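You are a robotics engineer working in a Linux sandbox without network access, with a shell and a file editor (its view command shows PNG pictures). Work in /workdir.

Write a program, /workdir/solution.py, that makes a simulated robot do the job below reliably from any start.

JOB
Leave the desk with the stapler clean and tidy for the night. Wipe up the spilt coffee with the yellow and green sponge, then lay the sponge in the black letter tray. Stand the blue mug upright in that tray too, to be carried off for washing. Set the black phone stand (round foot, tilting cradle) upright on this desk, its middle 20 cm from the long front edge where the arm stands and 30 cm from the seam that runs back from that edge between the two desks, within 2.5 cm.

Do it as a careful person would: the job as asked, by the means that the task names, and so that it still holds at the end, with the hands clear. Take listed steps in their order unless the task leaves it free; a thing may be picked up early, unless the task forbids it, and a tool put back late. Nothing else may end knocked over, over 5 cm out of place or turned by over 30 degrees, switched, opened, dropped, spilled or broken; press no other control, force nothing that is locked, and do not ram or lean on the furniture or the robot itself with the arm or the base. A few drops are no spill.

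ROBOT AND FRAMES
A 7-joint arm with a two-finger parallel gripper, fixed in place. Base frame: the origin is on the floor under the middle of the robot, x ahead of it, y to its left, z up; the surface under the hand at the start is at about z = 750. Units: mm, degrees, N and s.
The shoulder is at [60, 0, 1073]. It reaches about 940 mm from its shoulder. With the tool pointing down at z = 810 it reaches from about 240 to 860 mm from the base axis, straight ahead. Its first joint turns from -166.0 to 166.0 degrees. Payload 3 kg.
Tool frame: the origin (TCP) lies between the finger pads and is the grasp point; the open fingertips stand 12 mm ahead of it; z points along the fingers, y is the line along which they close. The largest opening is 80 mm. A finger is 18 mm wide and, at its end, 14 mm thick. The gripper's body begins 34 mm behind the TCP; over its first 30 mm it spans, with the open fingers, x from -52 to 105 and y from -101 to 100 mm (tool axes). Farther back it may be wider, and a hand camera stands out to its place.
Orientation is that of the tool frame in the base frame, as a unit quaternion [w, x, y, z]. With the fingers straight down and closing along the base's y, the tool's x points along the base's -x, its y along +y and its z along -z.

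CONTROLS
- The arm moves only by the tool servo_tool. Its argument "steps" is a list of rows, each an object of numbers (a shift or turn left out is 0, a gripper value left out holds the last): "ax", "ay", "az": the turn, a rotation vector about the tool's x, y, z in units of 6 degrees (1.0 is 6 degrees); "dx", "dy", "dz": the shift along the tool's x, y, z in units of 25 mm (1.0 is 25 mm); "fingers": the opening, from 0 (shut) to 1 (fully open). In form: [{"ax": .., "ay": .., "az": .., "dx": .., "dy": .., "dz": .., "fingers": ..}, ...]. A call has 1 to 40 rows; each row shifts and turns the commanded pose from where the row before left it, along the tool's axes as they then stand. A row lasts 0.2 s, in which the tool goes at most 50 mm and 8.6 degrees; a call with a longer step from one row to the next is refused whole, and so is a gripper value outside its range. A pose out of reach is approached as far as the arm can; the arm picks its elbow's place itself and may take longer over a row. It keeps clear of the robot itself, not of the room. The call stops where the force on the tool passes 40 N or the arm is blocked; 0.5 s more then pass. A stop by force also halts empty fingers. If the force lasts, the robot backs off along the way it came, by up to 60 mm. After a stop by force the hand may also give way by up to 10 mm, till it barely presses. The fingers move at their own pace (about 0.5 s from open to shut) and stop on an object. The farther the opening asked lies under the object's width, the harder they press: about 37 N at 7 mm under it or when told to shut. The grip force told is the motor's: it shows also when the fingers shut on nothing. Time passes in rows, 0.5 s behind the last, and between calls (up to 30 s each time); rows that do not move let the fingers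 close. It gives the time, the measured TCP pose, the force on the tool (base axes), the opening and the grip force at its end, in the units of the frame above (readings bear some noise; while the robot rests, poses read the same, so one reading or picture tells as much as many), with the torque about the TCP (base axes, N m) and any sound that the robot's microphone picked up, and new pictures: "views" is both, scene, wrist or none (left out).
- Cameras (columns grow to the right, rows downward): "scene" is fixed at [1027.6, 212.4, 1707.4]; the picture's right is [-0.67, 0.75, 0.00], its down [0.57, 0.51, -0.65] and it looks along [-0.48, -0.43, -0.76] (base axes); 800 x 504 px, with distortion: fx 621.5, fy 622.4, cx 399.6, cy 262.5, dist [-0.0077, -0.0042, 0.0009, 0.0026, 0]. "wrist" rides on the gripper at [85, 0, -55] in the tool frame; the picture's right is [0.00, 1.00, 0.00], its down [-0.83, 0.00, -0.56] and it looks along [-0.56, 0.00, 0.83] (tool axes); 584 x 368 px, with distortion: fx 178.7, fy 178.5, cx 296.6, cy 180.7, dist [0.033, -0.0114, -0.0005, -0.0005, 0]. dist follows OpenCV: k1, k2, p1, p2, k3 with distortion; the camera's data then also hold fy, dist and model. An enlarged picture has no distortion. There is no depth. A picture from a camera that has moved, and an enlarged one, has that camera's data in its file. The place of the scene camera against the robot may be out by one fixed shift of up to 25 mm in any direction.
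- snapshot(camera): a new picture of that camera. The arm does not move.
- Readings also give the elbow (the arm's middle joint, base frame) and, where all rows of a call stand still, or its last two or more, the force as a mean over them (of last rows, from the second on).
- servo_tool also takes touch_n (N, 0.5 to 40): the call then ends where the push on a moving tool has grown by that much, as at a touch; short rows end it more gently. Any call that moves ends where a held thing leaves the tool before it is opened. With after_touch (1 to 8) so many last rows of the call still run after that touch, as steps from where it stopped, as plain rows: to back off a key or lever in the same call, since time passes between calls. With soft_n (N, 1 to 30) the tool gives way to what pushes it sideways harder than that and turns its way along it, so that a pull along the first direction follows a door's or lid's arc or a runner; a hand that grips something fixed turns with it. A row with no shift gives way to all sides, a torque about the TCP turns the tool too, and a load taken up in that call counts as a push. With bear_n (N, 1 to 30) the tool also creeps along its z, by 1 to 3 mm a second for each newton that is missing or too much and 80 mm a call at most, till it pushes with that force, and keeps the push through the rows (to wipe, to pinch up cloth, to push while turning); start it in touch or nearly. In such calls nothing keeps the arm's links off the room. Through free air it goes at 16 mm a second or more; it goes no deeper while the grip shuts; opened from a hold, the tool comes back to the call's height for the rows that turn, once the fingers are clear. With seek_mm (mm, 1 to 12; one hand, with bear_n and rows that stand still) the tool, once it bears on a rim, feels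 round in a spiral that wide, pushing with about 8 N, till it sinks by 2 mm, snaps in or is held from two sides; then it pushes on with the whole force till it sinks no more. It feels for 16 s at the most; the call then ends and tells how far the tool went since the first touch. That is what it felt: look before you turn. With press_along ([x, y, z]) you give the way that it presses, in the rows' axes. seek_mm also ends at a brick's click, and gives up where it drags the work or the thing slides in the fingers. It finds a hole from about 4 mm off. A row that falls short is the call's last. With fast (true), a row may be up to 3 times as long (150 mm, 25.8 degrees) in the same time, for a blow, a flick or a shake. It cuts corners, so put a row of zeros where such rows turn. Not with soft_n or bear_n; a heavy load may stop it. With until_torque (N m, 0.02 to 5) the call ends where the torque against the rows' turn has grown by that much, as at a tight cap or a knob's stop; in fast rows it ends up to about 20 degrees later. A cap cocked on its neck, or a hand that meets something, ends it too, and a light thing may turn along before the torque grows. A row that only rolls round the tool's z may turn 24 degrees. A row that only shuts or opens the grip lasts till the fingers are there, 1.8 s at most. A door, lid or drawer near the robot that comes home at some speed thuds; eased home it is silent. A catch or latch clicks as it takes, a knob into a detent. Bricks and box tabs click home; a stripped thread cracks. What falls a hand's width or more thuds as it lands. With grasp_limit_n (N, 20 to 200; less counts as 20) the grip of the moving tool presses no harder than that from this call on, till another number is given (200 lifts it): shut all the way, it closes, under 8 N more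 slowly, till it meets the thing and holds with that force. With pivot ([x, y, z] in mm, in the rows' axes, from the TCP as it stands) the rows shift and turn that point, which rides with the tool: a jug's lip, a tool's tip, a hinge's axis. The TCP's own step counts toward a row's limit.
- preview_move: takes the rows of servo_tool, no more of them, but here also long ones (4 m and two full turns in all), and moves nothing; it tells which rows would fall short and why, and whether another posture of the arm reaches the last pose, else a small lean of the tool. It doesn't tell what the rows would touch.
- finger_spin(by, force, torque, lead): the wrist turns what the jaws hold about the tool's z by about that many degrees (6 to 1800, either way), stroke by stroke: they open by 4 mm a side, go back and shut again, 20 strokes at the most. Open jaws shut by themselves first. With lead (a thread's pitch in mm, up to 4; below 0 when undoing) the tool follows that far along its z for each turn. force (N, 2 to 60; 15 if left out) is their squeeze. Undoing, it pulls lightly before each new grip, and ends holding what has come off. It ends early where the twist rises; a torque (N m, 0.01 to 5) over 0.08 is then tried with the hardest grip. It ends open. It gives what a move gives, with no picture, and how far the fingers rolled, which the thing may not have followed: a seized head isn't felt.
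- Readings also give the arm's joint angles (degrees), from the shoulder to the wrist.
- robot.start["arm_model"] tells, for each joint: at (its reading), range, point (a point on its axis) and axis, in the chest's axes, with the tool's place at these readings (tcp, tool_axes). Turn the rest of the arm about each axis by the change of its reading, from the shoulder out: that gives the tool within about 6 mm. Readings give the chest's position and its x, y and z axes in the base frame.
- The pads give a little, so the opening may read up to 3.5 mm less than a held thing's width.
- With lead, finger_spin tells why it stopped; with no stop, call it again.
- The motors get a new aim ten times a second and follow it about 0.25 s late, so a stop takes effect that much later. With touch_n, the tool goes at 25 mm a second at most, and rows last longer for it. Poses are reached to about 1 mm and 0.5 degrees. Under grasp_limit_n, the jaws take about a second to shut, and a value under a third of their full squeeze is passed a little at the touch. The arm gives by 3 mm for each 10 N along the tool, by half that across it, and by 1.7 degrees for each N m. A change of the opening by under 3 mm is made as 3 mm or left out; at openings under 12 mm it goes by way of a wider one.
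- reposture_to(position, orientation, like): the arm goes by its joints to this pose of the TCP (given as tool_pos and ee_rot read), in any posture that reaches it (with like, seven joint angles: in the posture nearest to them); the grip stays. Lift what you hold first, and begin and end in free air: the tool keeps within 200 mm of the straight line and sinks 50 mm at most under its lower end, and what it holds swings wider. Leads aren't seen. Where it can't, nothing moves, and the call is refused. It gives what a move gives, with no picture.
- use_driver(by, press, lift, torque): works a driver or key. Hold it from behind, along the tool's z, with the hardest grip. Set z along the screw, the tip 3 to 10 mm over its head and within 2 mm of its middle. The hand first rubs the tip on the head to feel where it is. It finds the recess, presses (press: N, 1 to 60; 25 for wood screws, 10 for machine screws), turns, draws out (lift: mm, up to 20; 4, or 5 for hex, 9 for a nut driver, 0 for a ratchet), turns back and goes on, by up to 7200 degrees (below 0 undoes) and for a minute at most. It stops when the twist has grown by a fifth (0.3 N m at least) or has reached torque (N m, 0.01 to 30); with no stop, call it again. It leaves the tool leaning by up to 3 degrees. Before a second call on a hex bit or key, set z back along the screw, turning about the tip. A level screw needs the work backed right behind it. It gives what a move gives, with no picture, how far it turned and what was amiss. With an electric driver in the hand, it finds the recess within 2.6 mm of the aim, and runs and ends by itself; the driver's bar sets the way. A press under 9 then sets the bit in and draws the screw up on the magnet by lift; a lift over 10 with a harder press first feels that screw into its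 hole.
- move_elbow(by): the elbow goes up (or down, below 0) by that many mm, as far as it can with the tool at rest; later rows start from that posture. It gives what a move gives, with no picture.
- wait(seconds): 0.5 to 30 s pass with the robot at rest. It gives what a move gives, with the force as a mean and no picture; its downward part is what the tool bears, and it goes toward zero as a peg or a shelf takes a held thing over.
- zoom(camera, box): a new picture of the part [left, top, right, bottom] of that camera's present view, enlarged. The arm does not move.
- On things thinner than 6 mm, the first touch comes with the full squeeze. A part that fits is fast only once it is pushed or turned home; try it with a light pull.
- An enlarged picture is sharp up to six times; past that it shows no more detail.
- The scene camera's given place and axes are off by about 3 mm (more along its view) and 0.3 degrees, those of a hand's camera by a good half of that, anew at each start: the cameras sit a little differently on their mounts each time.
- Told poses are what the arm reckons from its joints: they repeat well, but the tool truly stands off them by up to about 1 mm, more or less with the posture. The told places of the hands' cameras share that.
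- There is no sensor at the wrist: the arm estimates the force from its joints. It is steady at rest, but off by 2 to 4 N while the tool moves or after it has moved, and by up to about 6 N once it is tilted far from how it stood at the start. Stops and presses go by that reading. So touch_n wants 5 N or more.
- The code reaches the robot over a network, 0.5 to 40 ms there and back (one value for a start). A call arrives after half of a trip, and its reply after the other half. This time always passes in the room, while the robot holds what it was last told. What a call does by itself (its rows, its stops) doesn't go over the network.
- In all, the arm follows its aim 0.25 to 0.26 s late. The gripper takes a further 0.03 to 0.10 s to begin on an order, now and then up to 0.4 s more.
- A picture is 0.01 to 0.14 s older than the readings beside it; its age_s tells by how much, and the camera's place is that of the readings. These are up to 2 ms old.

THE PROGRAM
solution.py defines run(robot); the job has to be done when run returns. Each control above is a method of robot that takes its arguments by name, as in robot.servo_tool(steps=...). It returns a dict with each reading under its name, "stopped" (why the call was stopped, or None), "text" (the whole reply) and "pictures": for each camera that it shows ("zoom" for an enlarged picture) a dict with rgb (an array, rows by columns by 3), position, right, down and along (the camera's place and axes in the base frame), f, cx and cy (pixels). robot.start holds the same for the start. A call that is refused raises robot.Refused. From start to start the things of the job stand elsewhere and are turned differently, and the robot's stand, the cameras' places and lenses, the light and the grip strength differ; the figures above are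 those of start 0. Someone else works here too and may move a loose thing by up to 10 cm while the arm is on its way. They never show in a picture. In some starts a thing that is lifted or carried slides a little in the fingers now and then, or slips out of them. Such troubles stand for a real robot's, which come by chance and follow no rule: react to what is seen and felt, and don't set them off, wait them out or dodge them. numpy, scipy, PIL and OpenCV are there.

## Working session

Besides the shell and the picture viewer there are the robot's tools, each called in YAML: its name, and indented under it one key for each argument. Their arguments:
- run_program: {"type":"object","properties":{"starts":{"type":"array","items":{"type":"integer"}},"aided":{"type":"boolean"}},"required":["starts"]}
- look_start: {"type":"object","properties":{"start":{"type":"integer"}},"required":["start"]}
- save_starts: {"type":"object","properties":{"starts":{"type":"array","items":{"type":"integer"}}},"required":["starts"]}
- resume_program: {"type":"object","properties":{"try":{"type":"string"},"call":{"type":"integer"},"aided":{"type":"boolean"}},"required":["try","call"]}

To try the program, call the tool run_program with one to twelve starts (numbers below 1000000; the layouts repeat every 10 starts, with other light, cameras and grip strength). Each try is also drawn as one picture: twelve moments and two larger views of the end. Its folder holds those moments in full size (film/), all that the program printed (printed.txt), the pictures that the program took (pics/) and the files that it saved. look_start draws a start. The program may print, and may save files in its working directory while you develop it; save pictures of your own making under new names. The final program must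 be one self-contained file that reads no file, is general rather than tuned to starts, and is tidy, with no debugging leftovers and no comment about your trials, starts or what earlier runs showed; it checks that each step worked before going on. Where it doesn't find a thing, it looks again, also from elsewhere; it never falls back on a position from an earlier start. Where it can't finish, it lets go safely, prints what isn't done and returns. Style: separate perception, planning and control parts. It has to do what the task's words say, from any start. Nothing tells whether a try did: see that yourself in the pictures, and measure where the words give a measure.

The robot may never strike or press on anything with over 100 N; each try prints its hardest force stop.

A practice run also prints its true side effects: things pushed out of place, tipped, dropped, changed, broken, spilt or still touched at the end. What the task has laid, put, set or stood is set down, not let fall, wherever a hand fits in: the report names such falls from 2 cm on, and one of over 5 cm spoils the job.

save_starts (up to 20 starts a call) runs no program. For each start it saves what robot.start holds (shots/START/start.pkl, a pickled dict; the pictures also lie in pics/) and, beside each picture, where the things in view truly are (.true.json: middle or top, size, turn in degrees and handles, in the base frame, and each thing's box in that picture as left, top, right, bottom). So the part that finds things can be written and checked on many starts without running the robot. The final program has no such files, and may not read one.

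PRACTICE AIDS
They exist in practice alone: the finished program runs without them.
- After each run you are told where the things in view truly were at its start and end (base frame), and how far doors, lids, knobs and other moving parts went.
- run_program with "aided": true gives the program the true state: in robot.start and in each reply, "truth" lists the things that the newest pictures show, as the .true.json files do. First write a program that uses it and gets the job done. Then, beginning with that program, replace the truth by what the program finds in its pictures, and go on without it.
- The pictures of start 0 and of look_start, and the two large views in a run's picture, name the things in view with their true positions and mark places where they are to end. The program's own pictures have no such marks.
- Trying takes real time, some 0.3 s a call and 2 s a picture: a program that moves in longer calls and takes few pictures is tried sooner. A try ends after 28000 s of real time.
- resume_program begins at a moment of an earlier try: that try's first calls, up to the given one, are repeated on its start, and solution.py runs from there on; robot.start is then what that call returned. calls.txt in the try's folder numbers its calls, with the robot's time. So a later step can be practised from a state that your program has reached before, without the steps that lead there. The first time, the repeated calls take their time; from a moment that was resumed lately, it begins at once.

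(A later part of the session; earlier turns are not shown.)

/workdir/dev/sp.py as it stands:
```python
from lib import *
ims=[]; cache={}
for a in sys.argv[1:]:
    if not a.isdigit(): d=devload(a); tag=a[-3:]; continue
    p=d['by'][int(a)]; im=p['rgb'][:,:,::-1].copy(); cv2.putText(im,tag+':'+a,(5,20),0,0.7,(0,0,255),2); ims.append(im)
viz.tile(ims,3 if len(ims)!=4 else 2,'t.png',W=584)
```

run_program:
  starts: [110,111,112,113,114,115,116,117,118,119]
  aided: true

```text
start 110: the program ran to its end; ended at 291 s after 158 calls; force stops 0; side effects: none; picture: runs/018_start110/film.png
truly, at the start (base frame, mm): sponge middle [383.0, -403.0, 766.0]; letter tray top [501.0, -749.0, 754.0], turned 90.0 degrees; mug middle [758.0, -439.0, 797.0], turned -64.0 degrees; phone stand middle [861.0, -157.0, 760.0], turned -178.0 degrees; front right desk top [590.0, -400.0, 750.0], turned -90.0 degrees; stapler arm middle [786.0, -126.0, 792.0], turned to 0.0 degrees (shut 0.0, open 7.0)
truly, at the end (base frame, mm): sponge middle [499.0, -726.0, 770.0]; letter tray top [501.0, -749.0, 754.0], turned 90.0 degrees; mug middle [410.0, -754.0, 801.0], turned -89.0 degrees; phone stand middle [498.0, -102.0, 760.0], turned -130.0 degrees; front right desk top [590.0, -400.0, 750.0], turned -90.0 degrees; phone stand cradle middle [503.0, -103.0, 787.0], turned to 0.1 degrees (shut 0.0, open 50.0)
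truly, parts that move: stapler arm turns from 0 (shut) to 7 (open) degrees: 0 at the start, 0 to 0 on the way, 0 at the end; front right office chair backrest turns from 0 (shut) to 2 (open) degrees: -0 at the start, -0 to -0 on the way, -0 at the end; clamp jaw slides from 0 (shut) to 32 (open) mm: -0 at the start, -0 to -0 on the way, -0 at the end; phone stand cradle turns from 0 (shut) to 50 (open) degrees: 0 at the start, 0 to 0.1 on the way, 0.1 at the end; staple magazine turns from 0 (shut) to 6 (open) degrees: -0 at the start, -0 to -0 on the way, -0 at the end; ball head camera plate turns from 0 (shut) to 120 (open) degrees: -0 at the start, -0 to -0 on the way, -0 at the end; ball head thumb screw turns from 0 (shut) to 180 (open) degrees: 0 at the start, 0 to 0 on the way, 0 at the end; front right office chair seat turns from 0 (shut) to 12 (open) degrees: -0 at the start, -0 to -0 on the way, -0 at the end
The desk is clean and tidy.

start 111: the program ran to its end; ended at 285 s after 173 calls; force stops 0; side effects: none; picture: runs/018_start111/film.png
truly, at the start (base frame, mm): sponge middle [307.0, 377.0, 766.0]; letter tray top [782.0, 436.0, 754.0], turned 105.0 degrees; mug middle [473.0, 735.0, 797.0], turned -83.0 degrees; phone stand middle [259.0, 863.0, 760.0], turned 117.0 degrees; front right desk top [450.0, 590.0, 750.0], turned 0.0 degrees; stapler arm middle [176.0, 786.0, 792.0], turned to 0.0 degrees (shut 0.0, open 7.0); staple magazine middle [173.0, 786.0, 771.0], turned to -0.0 degrees (shut 0.0, open 6.0); stapler middle [174.0, 786.0, 763.0], turned 10.0 degrees; camera ball head middle [139.0, 843.0, 767.0], turned 0.0 degrees; ball head thumb screw middle [110.0, 846.0, 768.0], turned to 0.0 degrees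 (shut 0.0, open 180.0); ball head camera plate middle [158.0, 867.0, 767.0], turned to -0.0 degrees (shut 0.0, open 120.0); phone stand cradle middle [256.0, 859.0, 787.0], turned to 0.0 degrees (shut 0.0, open 50.0)
truly, at the end (base frame, mm): sponge middle [755.0, 427.0, 770.0]; letter tray top [782.0, 436.0, 754.0], turned 105.0 degrees; mug middle [667.0, 450.0, 801.0], turned -92.0 degrees; phone stand middle [161.0, 541.0, 760.0], turned 28.0 degrees; front right desk top [450.0, 590.0, 750.0], turned 0.0 degrees; phone stand cradle middle [158.0, 544.0, 787.0], turned to 0.2 degrees (shut 0.0, open 50.0); stapler arm middle [176.0, 786.0, 792.0], turned to 0.0 degrees (shut 0.0, open 7.0); staple magazine middle [173.0, 786.0, 771.0], turned to -0.0 degrees (shut 0.0, open 6.0); stapler middle [174.0, 786.0, 763.0], turned 10.0 degrees; camera ball head middle [139.0, 843.0, 767.0], turned 0.0 degrees; ball head thumb screw middle [110.0, 846.0, 768.0], turned to 0.0 degrees (shut 0.0, open 180.0); ball head camera plate middle [158.0, 867.0, 767.0], turned to -0.0 degrees (shut 0.0, open 120.0)
truly, parts that move: stapler arm turns from 0 (shut) to 7 (open) degrees: 0 at the start, 0 to 0 on the way, 0 at the end; staple magazine turns from 0 (shut) to 6 (open) degrees: -0 at the start, -0 to -0 on the way, -0 at the end; ball head thumb screw turns from 0 (shut) to 180 (open) degrees: 0 at the start, 0 to 0 on the way, 0 at the end; ball head camera plate turns from 0 (shut) to 120 (open) degrees: -0 at the start, -0 to -0 on the way, -0 at the end; phone stand cradle turns from 0 (shut) to 50 (open) degrees: 0 at the start, 0 to 0.2 on the way, 0.2 at the end; clamp jaw slides from 0 (shut) to 32 (open) mm: -0 at the start, -0 to -0 on the way, -0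 at the end; front right office chair backrest turns from 0 (shut) to 2 (open) degrees: -0 at the start, -0 to -0 on the way, -0 at the end; front right office chair seat turns from 0 (shut) to 12 (open) degrees: -0 at the start, -0 to -0 on the way, -0 at the end
bot refused a call: it found no way there; nothing moved.
Setback in trying to set the phone stand at its place: the robot refused a call: it found no way there; nothing moved.
Setback in trying to set the phone stand at its place: the robot refused a call: it found no way there; nothing moved.
Setback in trying to set the phone stand at its place: the robot refused a call: it found no way there; nothing moved.
Setback in trying to wipe up the coffee: the robot refused a call: it found no way there; nothing moved.
Setback in trying to wipe up the coffee: the robot refused a call: it found no way there; nothing moved.
Setback in trying to wipe up the coffee: the robot refused a call: it found no way there; nothing moved.
Setback in trying to wipe up the coffee: the robot refused a call: it found no way there; nothing moved.
Setback in trying to wipe up the coffee: the robot refused a call: it found no way there; nothing moved.
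Setback in trying to wipe up the coffee: the robot refused a call: it found no way there; nothing moved.
Setback in trying to put the sponge in the tray: the robot refused a call: it found no way there; nothing moved.
Setback in trying to put the sponge in the tray: the robot refused a call: it found no way there; nothing moved.
Setback in trying to put the sponge in the tray: the robot refused a call: it found no way there; nothing moved.
Setback in trying to put the sponge in the tray: the robot refused a call: it found no way there; nothing moved.
Setback in trying to put the sponge in the tray: the robot refused a call: it found no way there; nothing moved.
Setback in trying to put the sponge in the tray: the robot refused a call: it found no way there; nothing moved.
Setback in trying to put the mug in the tray: the robot refused a call: it found no way there; nothing moved.
Setback in trying to put the mug in the tray: the robot refused a call: it found no way there; nothing moved.
Setback in trying to put the mug in the tray: the robot refused a call: it found no way there; nothing moved.
Setback in trying to put the mug in the tray: the robot refused a call: it found no way there; nothing moved.
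Setback in trying to put the mug in the tray: the robot refused a call: it found no way there; nothing moved.
Setback in trying to put the mug in the tray: the robot refused a call: it found no way there; nothing moved.
Not done: wipe up the coffee; put the sponge in the tray; put the mug in the tray; set the phone stand at its place.

start 112: the program ran to its end; ended at 266 s after 162 calls; force stops 0; side effects: none; picture: runs/018_start112/film.png
truly, at the start (base frame, mm): sponge middle [363.0, -295.0, 766.0]; letter tray top [368.0, -584.0, 754.0], turned 172.0 degrees; mug middle [716.0, -421.0, 797.0], turned 165.0 degrees; phone stand middle [809.0, -201.0, 760.0], turned -14.0 degrees; front right desk top [540.0, -400.0, 750.0], turned -90.0 degrees; stapler arm middle [736.0, -126.0, 792.0], turned to 0.0 degrees (shut 0.0, open 7.0); staple magazine middle [736.0, -123.0, 771.0], turned to -0.0 degrees (shut 0.0, open 6.0); stapler middle [736.0, -124.0, 763.0], turned -80.0 degrees
truly, at the end (base frame, mm): sponge middle [389.0, -512.0, 770.0]; letter tray top [368.0, -584.0, 754.0], turned 172.0 degrees; mug middle [397.0, -609.0, 801.0], turned 146.0 degrees; phone stand middle [447.0, -103.0, 760.0], turned 60.0 degrees; front right desk top [540.0, -400.0, 750.0], turned -90.0 degrees; phone stand cradle middle [442.0, -102.0, 787.0], turned to 0.0 degrees (shut 0.0, open 50.0)
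truly, parts that move: stapler arm turns from 0 (shut) to 7 (open) degrees: 0 at the start, 0 to 0 on the way, 0 at the end; staple magazine turns from 0 (shut) to 6 (open) degrees: -0 at the start, -0 to -0 on the way, -0 at the end; clamp jaw slides from 0 (shut) to 32 (open) mm: -0 at the start, -0 to -0 on the way, -0 at the end; phone stand cradle turns from 0 (shut) to 50 (open) degrees: 0 at the start, 0 to 0 on the way, 0 at the end; ball head camera plate turns from 0 (shut) to 120 (open) degrees: -0 at the start, -0 to -0 on the way, -0 at the end; ball head thumb screw turns from 0 (shut) to 180 (open) degrees: 0 at the start, 0 to 0 on the way, 0 at the end; front right office chair backrest turns from 0 (shut) to 2 (open) degrees: -0 at the start, -0 to -0 on the way, -0 at the end; front right office chair seat turns from 0 (shut) to 12 (open) degrees: -0 at the start, -0 to -0 on the way, -0 at the end
The desk is clean and tidy.

start 113: the program ran to its end; ended at 287 s after 162 calls; force stops 0; side effects: none; picture: runs/018_start113/film.png
truly, at the start (base frame, mm): sponge middle [452.0, 367.0, 766.0]; letter tray top [713.0, 505.0, 754.0], turned -162.0 degrees; mug middle [402.0, 788.0, 797.0], turned -145.0 degrees; phone stand middle [250.0, 818.0, 760.0], turned -57.0 degrees; front right desk top [450.0, 540.0, 750.0], turned 0.0 degrees; stapler arm middle [176.0, 736.0, 792.0], turned to 0.0 degrees (shut 0.0, open 7.0); staple magazine middle [173.0, 736.0, 771.0], turned to -0.0 degrees (shut 0.0, open 6.0)
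truly, at the end (base frame, mm): sponge middle [689.0, 446.0, 770.0]; letter tray top [713.0, 505.0, 754.0], turned -162.0 degrees; mug middle [664.0, 581.0, 801.0], turned -162.0 degrees; phone stand middle [153.0, 448.0, 760.0], turned -30.0 degrees; front right desk top [450.0, 540.0, 750.0], turned 0.0 degrees; phone stand cradle middle [154.0, 453.0, 787.0], turned to 0.1 degrees (shut 0.0, open 50.0)
truly, parts that move: stapler arm turns from 0 (shut) to 7 (open) degrees: 0 at the start, 0 to 0 on the way, 0 at the end; staple magazine turns from 0 (shut) to 6 (open) degrees: -0 at the start, -0 to -0 on the way, -0 at the end; clamp jaw slides from 0 (shut) to 32 (open) mm: -0 at the start, -0 to -0 on the way, -0 at the end; phone stand cradle turns from 0 (shut) to 50 (open) degrees: 0 at the start, 0 to 0.1 on the way, 0.1 at the end; ball head camera plate turns from 0 (shut) to 120 (open) degrees: -0 at the start, -0 to -0 on the way, -0 at the end; ball head thumb screw turns from 0 (shut) to 180 (open) degrees: 0 at the start, 0 to 0 on the way, 0 at the end; front right office chair backrest turns from 0 (shut) to 2 (open) degrees: -0 at the start, -0 to -0 on the way, -0 at the end; front right office chair seat turns from 0 (shut) to 12 (open) degrees: -0 at the start, -0 to -0 on the way, -0 at the end
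The desk is clean and tidy.

start 114: the program ran to its end; ended at 343 s after 190 calls; force stops 0; side effects: none; picture: runs/018_start114/film.png
truly, at the start (base frame, mm): sponge middle [353.0, -289.0, 766.0]; letter tray top [504.0, -770.0, 754.0], turned 85.0 degrees; mug middle [553.0, -523.0, 797.0], turned 36.0 degrees; phone stand middle [764.0, -214.0, 760.0], turned -155.0 degrees; front right desk top [490.0, -450.0, 750.0], turned -90.0 degrees
truly, at the end (base frame, mm): sponge middle [489.0, -745.0, 770.0]; letter tray top [504.0, -770.0, 754.0], turned 85.0 degrees; mug middle [407.0, -747.0, 801.0], turned -65.0 degrees; phone stand middle [397.0, -153.0, 760.0], turned -130.0 degrees; front right desk top [490.0, -450.0, 750.0], turned -90.0 degrees; phone stand cradle middle [402.0, -154.0, 787.0], turned to 0.1 degrees (shut 0.0, open 50.0)
truly, parts that move: stapler arm turns from 0 (shut) to 7 (open) degrees: 0 at the start, 0 to 0 on the way, 0 at the end; staple magazine turns from 0 (shut) to 6 (open) degrees: -0 at the start, -0 to -0 on the way, -0 at the end; phone stand cradle turns from 0 (shut) to 50 (open) degrees: 0 at the start, 0 to 0.1 on the way, 0.1 at the end; clamp jaw slides from 0 (shut) to 32 (open) mm: -0 at the start, -0 to -0 on the way, -0 at the end; ball head camera plate turns from 0 (shut) to 120 (open) degrees: -0 at the start, -0 to -0 on the way, -0 at the end; ball head thumb screw turns from 0 (shut) to 180 (open) degrees: 0 at the start, 0 to 0 on the way, 0 at the end; front right office chair backrest turns from 0 (shut) to 2 (open) degrees: -0 at the start, -0 to -0 on the way, -0 at the end; front right office chair seat turns from 0 (shut) to 12 (open) degrees: -0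 at the start, -0 to -0 on the way, -0 at the end
Setback in trying to put the mug in the tray: the mug has slipped out of the fingers.
The desk is clean and tidy.

start 115: the program ran to its end; ended at 774 s after 478 calls; force stops 0; side effects: phone stand was dropped, not set down; phone stand was let fall 6 cm into its place; picture: runs/018_start115/film.png
truly, at the start (base frame, mm): sponge middle [479.0, 297.0, 766.0]; letter tray top [827.0, 420.0, 754.0], turned 35.0 degrees; mug middle [483.0, 725.0, 797.0], turned -54.0 degrees; phone stand middle [321.0, 828.0, 760.0], turned 180.0 degrees; front right desk top [550.0, 540.0, 750.0], turned 0.0 degrees; front right office chair backrest middle [553.0, 75.0, 623.0], turned to -0.0 degrees (shut 0.0, open 2.0)
truly, at the end (base frame, mm): sponge middle [810.0, 407.0, 770.0]; letter tray top [827.0, 420.0, 754.0], turned 35.0 degrees; mug middle [847.0, 313.0, 801.0], turned -97.0 degrees; phone stand middle [329.0, 772.0, 765.0], turned 175.0 degrees; front right desk top [550.0, 540.0, 750.0], turned 0.0 degrees
truly, parts that move: front right office chair backrest turns from 0 (shut) to 2 (open) degrees: -0 at the start, -0 to -0 on the way, -0 at the end; stapler arm turns from 0 (shut) to 7 (open) degrees: 0 at the start, 0 to 0 on the way, 0 at the end; phone stand cradle turns from 0 (shut) to 50 (open) degrees: 0 at the start, 0 to 1.1 on the way, 1.1 at the end; staple magazine turns from 0 (shut) to 6 (open) degrees: -0 at the start, -0 to -0 on the way, -0 at the end; clamp jaw slides from 0 (shut) to 32 (open) mm: -0 at the start, -0 to -0 on the way, -0 at the end; ball head camera plate turns from 0 (shut) to 120 (open) degrees: -0 at the start, -0 to -0 on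 the way, -0 at the end; ball head thumb screw turns from 0 (shut) to 180 (open) degrees: 0 at the start, 0 to 0 on the way, 0 at the end; front right office chair seat turns from 0 (shut) to 12 (open) degrees: -0 at the start, -0 to -0 on the way, -0 at the end
Setback in trying to set the phone stand at its place: the phone stand has slipped out of the fingers.
Setback in trying to set the phone stand at its place: the phone stand may have been moved.
Setback in trying to set the phone stand at its place: the fingers did not get the phone stand.
Setback in trying to set the phone stand at its place: the phone stand may have been moved.
Setback in trying to set the phone stand at its place: the fingers did not get the phone stand.
Setback in trying to set the phone stand at its place: the phone stand may have been moved.
Not done: set the phone stand at its place.

start 116: the program ran to its end; ended at 389 s after 212 calls; force stops 0; side effects: none; picture: runs/018_start116/film.png
truly, at the start (base frame, mm): sponge middle [202.0, 611.0, 766.0]; letter tray top [737.0, 490.0, 754.0], turned 103.0 degrees; mug middle [388.0, 786.0, 797.0], turned 70.0 degrees; phone stand middle [210.0, 865.0, 761.0], turned 15.0 degrees; front right desk top [450.0, 590.0, 750.0], turned 0.0 degrees; front right office chair backrest middle [453.0, 125.0, 623.0], turned to -0.0 degrees (shut 0.0, open 2.0)
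truly, at the end (base frame, mm): sponge middle [706.0, 483.0, 770.0]; letter tray top [737.0, 490.0, 754.0], turned 103.0 degrees; mug middle [639.0, 523.0, 801.0], turned 44.0 degrees; phone stand middle [229.0, 884.0, 760.0], turned 13.0 degrees; front right desk top [450.0, 590.0, 750.0], turned 0.0 degrees
truly, parts that move: front right office chair backrest turns from 0 (shut) to 2 (open) degrees: -0 at the start, -0 to -0 on the way, -0 at the end; stapler arm turns from 0 (shut) to 7 (open) degrees: 0 at the start, 0 to 0 on the way, 0 at the end; staple magazine turns from 0 (shut) to 6 (open) degrees: -0 at the start, -0 to -0 on the way, -0 at the end; phone stand cradle turns from 0 (shut) to 50 (open) degrees: -0 at the start, -0 to 0.1 on the way, 0.1 at the end; ball head camera plate turns from 0 (shut) to 120 (open) degrees: 0 at the start, 0 to 0.5 on the way, 0.5 at the end; clamp jaw slides from 0 (shut) to 32 (open) mm: -0 at the start, -0 to -0 on the way, -0 at the end; ball head thumb screw turns from 0 (shut) to 180 (open) degrees: 0 at the start, 0 to 0 on the way, 0 at the end; front right office chair seat turns from 0 (shut) to 12 (open) degrees: -0 at the start, -0 to -0 on the way, -0 at the end
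Setback in trying to put the mug in the tray: the tray may have been moved.
Setback in trying to set the phone stand at its place: the phone stand may have been moved.
Setback in trying to set the phone stand at its place: the phone stand has slipped out of the fingers.
Setback in trying to set the phone stand at its place: there is no way to take the phone stand.
Setback in trying to set the phone stand at its place: there is no way to take the phone stand.
Setback in trying to set the phone stand at its place: there is no way to take the phone stand.
Setback in trying to set the phone stand at its place: there is no way to take the phone stand.
Not done: set the phone stand at its place.

start 117: the program ran to its end; ended at 615 s after 386 calls; force stops 0; side effects: phone stand tipped; phone stand was dropped, not set down; phone stand was let fall 7 cm into its place; picture: runs/018_start117/film.png
truly, at the start (base frame, mm): sponge middle [277.0, 520.0, 766.0]; letter tray top [764.0, 513.0, 754.0], turned -127.0 degrees; mug middle [427.0, 695.0, 797.0], turned 26.0 degrees; phone stand middle [291.0, 804.0, 760.0], turned 9.0 degrees; front right desk top [500.0, 540.0, 750.0], turned 0.0 degrees; stapler arm middle [226.0, 736.0, 792.0], turned to 0.0 degrees (shut 0.0, open 7.0); staple magazine middle [223.0, 736.0, 771.0], turned to -0.0 degrees (shut 0.0, open 6.0); stapler middle [224.0, 736.0, 763.0], turned 10.0 degrees
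truly, at the end (base frame, mm): sponge middle [669.0, 561.0, 770.0]; letter tray top [764.0, 513.0, 754.0], turned -127.0 degrees; mug middle [739.0, 479.0, 801.0], turned -5.0 degrees; phone stand middle [308.0, 667.0, 773.0], turned 60.0 degrees; front right desk top [500.0, 540.0, 750.0], turned 0.0 degrees
truly, parts that move: stapler arm turns from 0 (shut) to 7 (open) degrees: 0 at the start, 0 to 0 on the way, 0 at the end; staple magazine turns from 0 (shut) to 6 (open) degrees: -0 at the start, -0 to -0 on the way, -0 at the end; phone stand cradle turns from 0 (shut) to 50 (open) degrees: 0 at the start, 0 to 0 on the way, 0 at the end; ball head thumb screw turns from 0 (shut) to 180 (open) degrees: 0 at the start, 0 to 0 on the way, 0 at the end; ball head camera plate turns from 0 (shut) to 120 (open) degrees: -0 at the start, -0 to -0 on the way, -0 at the end; clamp jaw slides from 0 (shut) to 32 (open) mm: -0 at the start, -0 to -0 on the way, -0 at the end; front right office chair seat turns from 0 (shut) to 12 (open) degrees: -0 at the start, -0 to -0 on the way, -0 at the end
Setback in trying to set the phone stand at its place: the phone stand has slipped out of the fingers.
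Setback in trying to set the phone stand at its place: the phone stand may have been moved.
Setback in trying to set the phone stand at its place: the phone stand may have been moved.
Setback in trying to set the phone stand at its place: the fingers did not get the phone stand.
Setback in trying to set the phone stand at its place: the fingers did not get the phone stand.
Setback in trying to set the phone stand at its place: the fingers did not get the phone stand.
Not done: set the phone stand at its place.

start 118: the program ran to its end; ended at 300 s after 170 calls; force stops 0; side effects: none; picture: runs/018_start118/film.png
truly, at the start (base frame, mm): sponge middle [286.0, -315.0, 766.0]; letter tray top [385.0, -646.0, 754.0], turned -130.0 degrees; mug middle [715.0, -403.0, 797.0], turned 35.0 degrees; phone stand middle [768.0, -239.0, 760.0], turned 53.0 degrees; front right desk top [490.0, -450.0, 750.0], turned -90.0 degrees; stapler arm middle [686.0, -176.0, 792.0], turned to 0.0 degrees (shut 0.0, open 7.0); staple magazine middle [686.0, -173.0, 771.0], turned to -0.0 degrees (shut 0.0, open 6.0); stapler middle [686.0, -174.0, 763.0], turned -80.0 degrees; camera ball head middle [743.0, -139.0, 767.0], turned -90.0 degrees; ball head thumb screw middle [746.0, -110.0, 768.0], turned to 0.0 degrees (shut 0.0, open 180.0); ball head camera plate middle [767.0, -158.0, 767.0], turned to -0.0 degrees (shut 0.0, open 120.0); phone stand cradle middle [763.0, -238.0, 787.0], turned to 0.0 degrees (shut 0.0, open 50.0)
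truly, at the end (base frame, mm): sponge middle [338.0, -607.0, 770.0]; letter tray top [385.0, -646.0, 754.0], turned -130.0 degrees; mug middle [477.0, -649.0, 801.0], turned -10.0 degrees; phone stand middle [394.0, -152.0, 760.0], turned 56.0 degrees; front right desk top [490.0, -450.0, 750.0], turned -90.0 degrees; phone stand cradle middle [389.0, -151.0, 787.0], turned to 0.1 degrees (shut 0.0, open 50.0)
truly, parts that move: stapler arm turns from 0 (shut) to 7 (open) degrees: 0 at the start, 0 to 0 on the way, 0 at the end; staple magazine turns from 0 (shut) to 6 (open) degrees: -0 at the start, -0 to -0 on the way, -0 at the end; ball head thumb screw turns from 0 (shut) to 180 (open) degrees: 0 at the start, 0 to 0 on the way, 0 at the end; ball head camera plate turns from 0 (shut) to 120 (open) degrees: -0 at the start, -0 to -0 on the way, -0 at the end; phone stand cradle turns from 0 (shut) to 50 (open) degrees: 0 at the start, 0 to 0.1 on the way, 0.1 at the end; clamp jaw slides from 0 (shut) to 32 (open) mm: -0 at the start, -0 to -0 on the way, -0 at the end; front right office chair backrest turns from 0 (shut) to 2 (open) degrees: -0 at the start, -0 to -0 on the way, -0 at the end; front right office chair seat turns from 0 (shut) to 12 (open) degrees: -0 at the start, -0 to -0 on the way, -0 at the end
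Setback in trying to put the mug in the tray: the mug may have been moved.
The desk is clean and tidy.

start 119: the program ran to its end; ended at 290 s after 180 calls; force stops 0; side effects: none; picture: runs/018_start119/film.png
truly, at the start (base frame, mm): sponge middle [269.0, -418.0, 766.0]; letter tray top [464.0, -814.0, 754.0], turned -48.0 degrees; mug middle [578.0, -495.0, 797.0], turned 0.0 degrees; phone stand middle [754.0, -241.0, 760.0], turned -81.0 degrees; front right desk top [490.0, -450.0, 750.0], turned -90.0 degrees
truly, at the end (base frame, mm): sponge middle [436.0, -775.0, 770.0]; letter tray top [464.0, -814.0, 754.0], turned -48.0 degrees; mug middle [521.0, -724.0, 801.0], turned -4.0 degrees; phone stand middle [406.0, -148.0, 760.0], turned -31.0 degrees; front right desk top [490.0, -450.0, 750.0], turned -90.0 degrees; phone stand cradle middle [406.0, -143.0, 787.0], turned to 0.1 degrees (shut 0.0, open 50.0)
truly, parts that move: front right office chair backrest turns from 0 (shut) to 2 (open) degrees: -0 at the start, -0 to -0 on the way, -0 at the end; clamp jaw slides from 0 (shut) to 32 (open) mm: -0 at the start, -0 to -0 on the way, -0 at the end; phone stand cradle turns from 0 (shut) to 50 (open) degrees: 0 at the start, 0 to 0.1 on the way, 0.1 at the end; stapler arm turns from 0 (shut) to 7 (open) degrees: 0 at the start, 0 to 0 on the way, 0 at the end; staple magazine turns from 0 (shut) to 6 (open) degrees: -0 at the start, -0 to -0 on the way, -0 at the end; ball head camera plate turns from 0 (shut) to 120 (open) degrees: -0 at the start, -0 to -0 on the way, -0 at the end; ball head thumb screw turns from 0 (shut) to 180 (open) degrees: 0 at the start, 0 to 0 on the way, 0 at the end; front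 right office chair seat turns from 0 (shut) to 12 (open) degrees: -0 at the start, -0 to -0 on the way, -0 at the end
Setback in trying to put the mug in the tray: the mug may have been moved.
The desk is clean and tidy.
```

```bash
cd /workdir; cat > dev/lg.sh <<'E'
#!/bin/bash
# lg.sh RUN FROM TO : log lines between calls
awk -v a=$2 -v b=$3 '{n=substr($0,2,3)+0; if(n>=a&&n<=b) print}' /workdir/runs/*$1/log.txt | cut -c1-${4:-175} | sed 's/  */ /g'
E
chmod +x dev/lg.sh; for s in 111 114 115 116 117 118 119; do echo == $s; grep SETBACK runs/018_start$s/log.txt | head -4| cut -c1-120; done
```

```text
== 111
[ 88 180.9] !! SETBACK the mug may have been moved
[139 272.7] !! SETBACK the robot refused a call: it found no way there; nothing moved
[140 273.7] !! SETBACK the robot refused a call: it found no way there; nothing moved
[147 284.4] !! SETBACK the robot refused a call: it found no way there; nothing moved
== 114
[102 203.4] !! SETBACK the mug has slipped out of the fingers
== 115
[150 290.7] !! SETBACK the phone stand has slipped out of the fingers
[211 377.7] !! SETBACK the phone stand may have been moved
[276 476.6] !! SETBACK the fingers did not get the phone stand
[336 564.1] !! SETBACK the phone stand may have been moved
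== 116
[ 97 203.3] !! SETBACK the tray may have been moved
[145 293.1] !! SETBACK the phone stand may have been moved
[163 321.4] !! SETBACK the phone stand has slipped out of the fingers
[175 331.8] !! SETBACK there is no way to take the phone stand
== 117
[126 230.6] !! SETBACK the phone stand has slipped out of the fingers
[180 307.8] !! SETBACK the phone stand may have been moved
[226 377.1] !! SETBACK the phone stand may have been moved
[272 447.3] !! SETBACK the fingers did not get the phone stand
== 118
[ 81 160.2] !! SETBACK the mug may have been moved
== 119
[ 90 154.3] !! SETBACK the mug may have been moved
```

```bash
cd /workdir; dev/lg.sh 114 96 106; echo; dev/lg.sh 115 140 160; echo;  dev/lg.sh 117 118 130
```

```text
[ 96 193.5] servo 1 [578, -458] 1008.4 F [3, -1, 0] w 35.9 0.1 q [-29, 32, -16, 82, 9, 71, 2] 
[ 97 195.4] servo 7 [511, -554] 888.8 F [1, -1, 0] w 35.9 0.1 q [-38, 42, -17, 85, 14, 55, -4] 
[ 98 195.4] fit_near tray (500.9 -772.2 750.0 y85 l0) m0.87 s0.75 g0.01 d2.8 0.0s
[ 98 195.4] fit_near mug (539.2 -533.6 750.0 y36 l0) m0.88 s1.00 g0.00 d0.6 0.0s
[ 98 195.4] fit_near sponge (488.3 -735.8 754.0 y102 l0) m0.74 s0.52 g0.02 d6.8 0.0s
[ 99 200.5] servo 22 {'touch_n': 7.0} [511, -555] 823.1 F [2, 1, 1] w 35.9 0.1 q [-38, 48, -16, 85, 15, 48, -5] 
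[100 200.5] fit_near tray (505.1 -772.0 750.0 y85 l0) m0.93 s0.52 g0.01 d5.0 0.0s
[100 200.5] fit_near mug (539.9 -533.6 750.0 y36 l0) m0.92 s0.91 g0.01 d0.7 0.0s
[100 200.5] fit_near sponge (492.2 -740.6 754.0 y110 l0) m0.06 s0.07 g0.00 d5.6 0.0s
[101 201.8] servo 1 [511, -554] 823.4 F [2, 2, 3] w 6.0 23.5 q [-39, 48, -15, 85, 15, 49, -5] 
[101 201.8] TRUTH mug [555, -523, 798, 36, 1]
[101 201.8] plan_lift [0. 0. 2.] 0.0s
[102 203.4] servo 5 [511, -554] 853.9 F [4, 2, -1] w 8.7 1.9 q [-38, 45, -16, 86, 14, 51, -4] 
[102 203.4] TRUTH mug [557, -520, 798, 37, 1]
[102 203.4] !! SETBACK the mug has slipped out of the fingers
[102 203.4] FREE_HAND
[102 203.4] LET_GO
[103 204.3] servo 1 [511, -554] 854.8 F [1, 0, 0] w 39.0 0.1 q [-38, 45, -16, 86, 14, 51, -4] 
[104 205.4] servo 3 [511, -554] 889.6 F [2, 0, -2] w 39.0 0.0 q [-37, 42, -17, 86, 14, 54, -4] 
[105 206.1] servo 1 [511, -554] 889.9 F [2, 0, -2] w 39.0 0.1 q [-37, 42, -17, 86, 14, 54, -4] 
[105 206.1] PICK_UP mug
[105 206.1] LOCATE tray
[106 208.7] servo 10 [427, -645] 1143.0 F [2, 0, 0] w 39.0 0.0 q [-47, 36, -21, 60, 13, 81, -6] 

[140 269.3] fit_standing phone stand (322.4 828.0 750.0 y-179 l0) m0.91 s1.00 g0.19 3.7s
[140 269.3] measure_depth 613.4 0.0s
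[140 269.3] raised_points 6418 0.8s
[140 269.3] plan_grasp phone stand op74 width51 (323.8 811.1 807.0 tw29 t35) clear 19 reach 26 2.4s
[141 278.4] servo 1 [350, 718] 1010.6 F [0, 0, 1] w 74.0 0.1 q [64, 40, 6, 72, -4, 59, -3] 
[142 279.8] servo 4 [335, 760] 921.1 F [0, 0, 0] w 74.0 0.1 q [58, 47, 14, 79, -2, 32, -22] 
[143 281.3] servo 4 [324, 811] 857.4 F [-1, 0, 1] w 74.0 0.1 q [55, 64, 25, 65, -1, 25, -40] 
[144 281.3] fit_near phone stand (322.4 829.2 750.0 y-176 l0) m0.95 s0.75 g0.01 d1.2 0.0s
[145 285.4] servo 17 {'touch_n': 7.0} [324, 811] 807.8 F [-1, 0, 2] w 74.0 0.0 q [56, 71, 25, 61, -1, 23, -41] 
[146 285.4] fit_near phone stand (322.1 831.0 750.0 y-176 l0) m0.93 s0.47 g0.01 d3.0 0.0s
[147 287.0] servo 1 [324, 811] 807.9 F [-2, 1, 1] w 53.3 28.2 q [55, 71, 25, 61, -1, 23, -42] 
[147 287.0] plan_lift [-1.6 -8.9 2. ] 0.2s
[148 288.9] servo 6 [322, 802] 839.5 F [0, 1, 1] w 53.3 28.4 q [54, 64, 26, 68, -1, 22, -41] 
[148 288.9] TRUTH phone stand [319, 818, 792, 179, 0]
[149 288.9] fit_held phone stand (319.7 823.6 783.3 y-178 l5) m0.96 s0.84 g0.01 dx0.1 dz0.9 rot-5.0 0.0s
[149 288.9] SET_DOWN
[150 290.7] servo 6 [322, 772] 887.9 F [0, 0, 0] w 0.0 22.2 q [49, 54, 28, 82, 0, 20, -41] stopped in row 4: the held thing left the tool; the commanded pose is now the me
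[150 290.7] TRUTH phone stand [328, 772, 765, 175, 10]
[150 290.7] TRUTH stapler [274, 731, 763, 4, 0]
[150 290.7] !! SETBACK the phone stand has slipped out of the fingers
[150 290.7] FREE_HAND
[150 290.7] LET_GO
[151 291.6] servo 1 [322, 772] 888.1 F [0, 0, 1] w 30.1 0.1 q [49, 54, 28, 82, 0, 20, -41] 
[152 292.4] servo 1 [322, 772] 889.4 F [0, 2, 1] w 30.1 0.0 q [49, 54, 28, 82, 0, 20, -41] 
[152 292.4] PICK_UP phone stand
[152 292.4] LOCATE phone stand
[153 294.3] servo 7 [346, 736] 959.6 F [-1, 0, 0] w 30.1 0.1 q [60, 44, 11, 75, -5, 48, -12] 
[154 295.7] servo 4 [360, 715] 1000.6 F [-1, 2, 1] w 30.1 0.0 q [63, 46, 7, 61, -5, 70, -2] 
[156 297.3] servo 5 [246, 754] 998.7 F [0, 0, 2] w 30.1 0.0 q [71, 47, 8, 60, -7, 71, 7] 
[158 298.4] servo 2 [233, 716] 1010.3 F [-1, 0, -2] w 30.1 0.0 q [69, 31, 9, 86, -7, 53, 9] 
[160 300.0] servo 5 [347, 678] 1011.1 F [-1, 0, 0] w 30.1 0.0 q [60, 31, 9, 86, -4, 53, -2] 

[118 219.4] servo 3 [289, 814] 856.4 F [-2, 0, 0] w 73.9 0.1 q [67, 60, 10, 69, 21, 22, -47] 
[119 219.4] fit_near phone stand (289.1 803.9 750.0 y11 l0) m0.91 s1.00 g0.02 d1.3 0.0s
[120 223.7] servo 18 {'touch_n': 7.0} [289, 814] 803.2 F [-2, 1, -2] w 73.9 0.1 q [67, 66, 11, 65, 21, 19, -48] 
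[121 223.7] fit_near phone stand (289.2 804.4 750.0 y12 l0) m0.91 s1.00 g0.01 d1.5 0.0s
[122 225.2] servo 1 [289, 814] 803.4 F [-2, 1, -2] w 52.8 22.2 q [67, 66, 11, 65, 21, 19, -48] 
[122 225.2] TRUTH phone stand [293, 804, 761, 8, 0]
[122 225.2] plan_lift [0. 0. 2.] 0.1s
[123 226.9] servo 5 [288, 814] 834.6 F [-2, 1, -2] w 52.8 21.8 q [68, 62, 9, 68, 23, 21, -48] 
[123 226.9] TRUTH phone stand [292, 803, 792, 8, 0]
[124 226.9] fit_held phone stand (289.8 805.9 781.4 y11 l3) m0.92 s0.93 g0.01 dx-0.5 dz-0.0 rot-2.5 0.0s
[124 226.9] SET_DOWN
[125 229.1] servo 6 [276, 754] 884.9 F [-1, 0, -1] w 52.8 21.3 q [60, 46, 17, 90, 26, 18, -58] 
[125 229.1] TRUTH phone stand [281, 743, 842, 14, 0]
[126 230.6] servo 6 [260, 691] 877.5 F [-1, 2, 0] w 0.0 17.5 q [50, 39, 26, 105, 31, 14, -72] stopped in row 5: the held thing left the tool; the commanded pose is now the
[126 230.6] TRUTH phone stand [308, 667, 773, 60, 117]
[126 230.6] !! SETBACK the phone stand has slipped out of the fingers
[126 230.6] FREE_HAND
[126 230.6] LET_GO
[127 231.6] servo 1 [260, 691] 877.6 F [-2, 1, 0] w 30.0 0.0 q [50, 39, 26, 105, 31, 14, -72] 
[128 232.5] servo 2 [260, 691] 890.2 F [-2, 2, -1] w 30.0 0.1 q [50, 38, 26, 106, 31, 15, -72] 
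[128 232.5] PICK_UP phone stand
[128 232.5] LOCATE phone stand
[129 234.8] servo 9 [301, 676] 948.3 F [-2, 1, -2] w 30.0 0.1 q [75, 34, -6, 90, 7, 51, -20] 
[130 236.3] servo 5 [323, 667] 981.5 F [-1, 2, -3] w 30.0 0.1 q [74, 44, -9, 65, 5, 82, -7] 
```

```bash
cd /workdir; dev/lg.sh 116 138 176 | grep -v "servo [0-9]* \[.* w 3[0-9]" ; echo;  dev/lg.sh 111 130 141
```

```text
[141 282.7] fit_standing phone stand (208.6 866.5 750.0 y15 l0) m0.90 s1.00 g0.04 3.3s
[141 282.7] measure_depth 613.5 0.0s
[141 282.7] raised_points 8164 0.7s
[141 282.7] plan_grasp phone stand op74 width51 (207.5 871.4 803.0 tw27 t45) clear 7 reach 8 1.5s
[142 290.4] servo 1 [251, 761] 1010.0 F [0, 0, -1] w 73.7 0.1 q [72, 42, 6, 68, -4, 60, -3] 
[143 292.0] servo 5 [218, 820] 896.0 F [-2, 0, -1] w 73.7 0.0 q [64, 54, 20, 77, 2, 18, -31] 
[144 293.1] servo 3 [208, 872] 857.8 F [-2, 1, 1] w 73.7 0.0 q [62, 73, 31, 56, 1, 18, -45] 
[145 293.1] fit_near phone stand (212.6 895.1 750.0 y27 l0) m0.81 s0.95 g0.07 d28.9 0.1s
[145 293.1] !! SETBACK the phone stand may have been moved
[145 293.1] FREE_HAND
[146 294.4] servo 3 [207, 871] 889.2 F [-2, -1, 1] w 73.7 0.0 q [62, 69, 31, 59, 1, 19, -44] 
[146 294.4] PICK_UP phone stand
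[146 294.4] LOCATE phone stand
[147 296.3] servo 6 [229, 811] 943.9 F [-2, 1, -1] w 73.7 0.1 q [68, 48, 14, 75, -1, 30, -20] 
[148 298.2] servo 6 [253, 774] 1006.6 F [0, 0, -1] w 73.7 0.0 q [73, 48, 6, 57, -4, 67, -3] 
[150 299.8] servo 5 [136, 795] 1007.1 F [1, 1, 0] w 73.7 0.2 q [81, 49, 7, 57, -6, 67, 7] 
[152 300.8] servo 1 [134, 781] 1011.3 F [-1, 1, -1] w 73.7 0.2 q [80, 42, 7, 68, -6, 60, 8] 
[154 303.1] servo 5 [250, 762] 1010.7 F [0, 0, 0] w 73.7 0.0 q [71, 43, 7, 67, -5, 61, -2] 
[155 303.1] fit_standing phone stand (209.0 865.9 750.0 y16 l0) m0.91 s1.00 g0.05 3.2s
[155 303.1] measure_depth 613.1 0.0s
[155 303.1] raised_points 8154 0.7s
[155 303.1] plan_grasp phone stand op74 width51 (206.6 870.5 807.0 tw16 t45) clear 6 reach 14 1.4s
[156 310.4] servo 1 [250, 762] 1010.7 F [0, -1, 0] w 73.7 0.0 q [71, 43, 7, 67, -5, 61, -2] 
[157 312.3] servo 5 [220, 821] 904.6 F [-1, 0, 0] w 73.7 0.1 q [69, 52, 13, 77, -1, 18, -16] 
[158 313.4] servo 3 [207, 870] 858.0 F [-3, 0, 1] w 73.7 0.0 q [67, 70, 22, 60, -2, 11, -27] 
[159 313.4] fit_near phone stand (209.0 866.5 750.0 y15 l0) m0.83 s0.65 g0.00 d0.6 0.0s
[160 318.2] servo 17 {'touch_n': 7.0} [207, 870] 806.4 F [-2, -2, 1] w 73.7 0.0 q [68, 77, 22, 54, -3, 9, -28] 
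[161 318.2] fit_near phone stand (209.0 865.9 750.0 y16 l0) m0.00 s0.00 g0.00 d0.0 0.0s
[162 319.8] servo 1 [208, 870] 806.4 F [-2, -2, 1] w 53.0 30.7 q [68, 77, 22, 54, -3, 9, -28] 
[162 319.8] plan_lift [ 1.6 -8.9 2. ] 0.2s
[163 321.4] servo 6 [209, 861] 833.5 F [-2, 0, 0] w 0.0 24.5 q [66, 71, 22, 62, -2, 7, -28] stopped in row 6: the held thing left the tool; the commanded pose is now the m
[163 321.4] TRUTH phone stand [229, 884, 760, 13, 0]
[163 321.4] !! SETBACK the phone stand has slipped out of the fingers
[163 321.4] FREE_HAND
[163 321.4] LET_GO
[164 322.3] servo 1 [209, 861] 833.8 F [-2, 0, 0] w 29.9 0.0 q [66, 71, 22, 63, -2, 7, -28] 
[165 323.2] servo 2 [209, 861] 857.2 F [-2, -1, -1] w 29.9 0.0 q [66, 67, 22, 65, -2, 8, -27] 
[166 324.4] servo 3 [209, 861] 889.1 F [-2, 0, 1] w 29.9 0.1 q [66, 63, 22, 68, -2, 9, -26] 
[166 324.4] PICK_UP phone stand
[166 324.4] LOCATE phone stand
[167 326.5] servo 4 [239, 796] 964.4 F [-1, 1, 0] w 29.9 0.1 q [71, 46, 8, 74, -3, 40, -8] 
[168 327.7] servo 3 [255, 764] 1007.9 F [-1, 0, 0] w 29.9 0.2 q [72, 45, 6, 62, -4, 65, -3] 
[170 329.3] servo 5 [138, 786] 1007.1 F [0, 0, -1] w 29.9 0.0 q [80, 46, 7, 62, -6, 65, 7] 
[172 330.2] servo 1 [136, 772] 1010.1 F [0, 1, 0] w 29.9 0.1 q [80, 40, 7, 71, -6, 59, 8] 
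[174 331.8] servo 5 [253, 751] 1010.6 F [-1, 0, 0] w 29.9 0.1 q [70, 40, 7, 72, -4, 59, -2] 
[175 331.8] fit_standing phone stand (228.0 885.7 750.0 y15 l0) m0.93 s1.00 g0.05 3.3s
[175 331.8] measure_depth 613.1 0.0s
[175 331.8] raised_points 9513 0.7s
[175 331.8] plan_grasp phone stand NONE 0.0s
[175 331.8] !! SETBACK there is no way to take the phone stand
[175 331.8] FREE_HAND
[175 331.8] PICK_UP phone stand
[175 331.8] LOCATE phone stand
[176 338.1] servo 2 [269, 779] 1011.2 F [-1, 0, 1] w 29.9 0.0 q [71, 49, 7, 56, -5, 66, -2] 

[130 256.9] fit_near phone stand (260.0 862.9 750.0 y117 l0) m0.94 s0.93 g0.00 d1.0 0.0s
[131 260.9] servo 17 {'touch_n': 7.0} [252, 854] 806.6 F [0, 2, 1] w 60.5 0.1 q [74, 73, 6, 54, -6, 18, -2] 
[132 260.9] fit_near phone stand (259.0 864.3 750.0 y124 l0) m0.95 s0.83 g0.01 d1.5 0.0s
[133 262.3] servo 1 [252, 854] 807.0 F [0, 1, 1] w 8.5 34.1 q [74, 73, 6, 54, -6, 18, -2] 
[133 262.3] TRUTH phone stand [261, 865, 761, 80, 0]
[133 262.3] plan_lift [-8.5 -3.1 2. ] 0.1s
[134 264.2] servo 6 [243, 850] 838.3 F [2, 2, -3] w 8.5 33.8 q [74, 67, 6, 60, -6, 18, 0] 
[134 264.2] TRUTH phone stand [253, 862, 792, 80, 0]
[135 264.2] fit_held phone stand (253.4 864.1 781.4 y80 l0) m0.93 s0.70 g0.10 dx-7.9 dz5.4 rot0.4 0.1s
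[135 264.2] SET_DOWN
[136 266.5] servo 6 [229, 780] 898.5 F [2, 3, -2] w 8.5 34.4 q [81, 45, -4, 91, -7, 9, 13] 
[136 266.5] TRUTH phone stand [240, 791, 852, 72, 0]
[137 268.2] servo 6 [199, 696] 848.2 F [3, 3, -2] w 8.5 34.1 q [104, 43, -27, 111, -4, -2, 36] 
[137 268.2] TRUTH phone stand [212, 704, 802, 57, 0]
[138 270.4] servo 6 [172, 612] 839.0 F [0, 3, -1] w 8.5 33.9 q [127, 41, -46, 127, -9, 0, 63] 
[138 270.4] TRUTH phone stand [186, 615, 792, 41, 0]
[139 272.7] servo 5 [146, 542] 838.8 F [3, 3, -2] w 8.5 33.6 q [131, 30, -48, 134, -51, 12, 111] 
[139 272.7] TRUTH phone stand [161, 541, 792, 28, 0]
[139 272.7] !! SETBACK the robot refused a call: it found no way there; nothing moved
[139 272.7] FREE_HAND
[140 273.7] servo 2 [146, 542] 853.2 F [2, 3, -3] w 8.5 33.0 q [134, 29, -50, 135, -48, 12, 108] 
[140 273.7] TRUTH phone stand [161, 541, 806, 28, 0]
[140 273.7] SET_DOWN
[140 273.7] !! SETBACK the robot refused a call: it found no way there; nothing moved
[141 277.9] servo 35 {'touch_n': 5.0} [146, 542] 807.5 F [1, 4, -2] w 8.5 33.5 q [129, 36, -46, 132, -53, 8, 116] stopped in row 18: TOUCH; the commanded pose now lies on t
[141 277.9] TRUTH phone stand [161, 541, 761, 28, 0]
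```

```bash
cd /workdir/dev; ./lg.sh 116 95 97 | grep -v servo; python sp.py 018_start116 97 145 161 175 018_start115 159 018_start117 133 && echo ok; grep -h "plan_grasp phone" ../runs/018*/log.txt | cut -c14-120 | awk 'NR<=30' | sed 's/plan_grasp phone stand//' | head -24
```

```text
[ 95 197.6] fit_held mug (383.1 769.7 783.2 y71 l0) m0.97 s0.85 g0.04 dx-1.0 dz-2.0 rot-0.7 0.0s
[ 95 197.6] SET_DOWN
[ 96 203.3] TRUTH mug [639, 523, 884, 40, 1]
[ 97 203.3] fit_held mug (623.7 512.7 838.2 y43 l1) m0.96 s0.86 g0.02 dx-1.4 dz-0.3 rot1.1 0.0s
[ 97 203.3] fit_near tray (753.3 498.5 750.0 y103 l0) m0.86 s0.63 g0.12 d17.0 0.0s
[ 97 203.3] fit_near sponge (703.2 482.1 754.0 y57 l0) m0.93 s0.23 g0.06 d2.9 0.0s
[ 97 203.3] !! SETBACK the tray may have been moved
[ 97 203.3] FREE_HAND
ok
  op36 width9 (856.4 -164.9 803.0 tw13 t26) clear 20 reach 45 3.2s
  op60 width9 (250.8 853.3 807.0 tw3 t35) clear 20 reach 15 1.5s
  op36 width9 (810.7 -193.6 803.0 tw9 t30) clear 20 reach 32 3.3s
  op60 width9 (257.1 816.0 803.0 tw12 t40) clear 21 reach 29 2.1s
  op36 width9 (762.2 -221.4 807.0 tw31 t35) clear 20 reach 29 3.9s
  op74 width51 (323.8 811.1 807.0 tw29 t35) clear 19 reach 26 2.4s
  op74 width51 (252.8 792.3 807.0 tw38 t18) clear 13 reach 28 3.8s
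  op36 width9 (254.4 789.6 803.0 tw-10 t22) clear 13 reach 50 4.1s
  op74 width51 (253.5 790.9 811.0 tw43 t30) clear 13 reach 46 3.8s
  op36 width9 (254.2 789.1 807.0 tw-2 t30) clear 15 reach 38 3.9s
  op48 width9 (248.8 788.8 807.0 tw-19 t30) clear 13 reach 41 4.1s
  op74 width51 (207.5 871.4 803.0 tw27 t45) clear 7 reach 8 1.5s
  op74 width51 (206.6 870.5 807.0 tw16 t45) clear 6 reach 14 1.4s
  NONE 0.0s
  NONE 0.0s
  NONE 0.0s
  NONE 0.0s
  op74 width51 (288.2 814.2 803.0 tw25 t35) clear 18 reach 35 2.4s
  op74 width51 (204.0 790.9 803.0 tw36 t30) clear 21 reach 47 4.0s
  op74 width51 (204.7 791.2 803.0 tw31 t18) clear 21 reach 42 3.6s
  op72 width9 (202.8 794.6 807.0 tw11 t18) clear 21 reach 46 4.1s
  op74 width51 (204.6 792.4 803.0 tw20 t26) clear 20 reach 46 3.7s
  op74 width51 (204.0 790.3 807.0 tw40 t40) clear 18 reach 41 3.9s
  op72 width9 (759.9 -235.5 803.0 tw25 t30) clear 19 reach 32 3.5s
```

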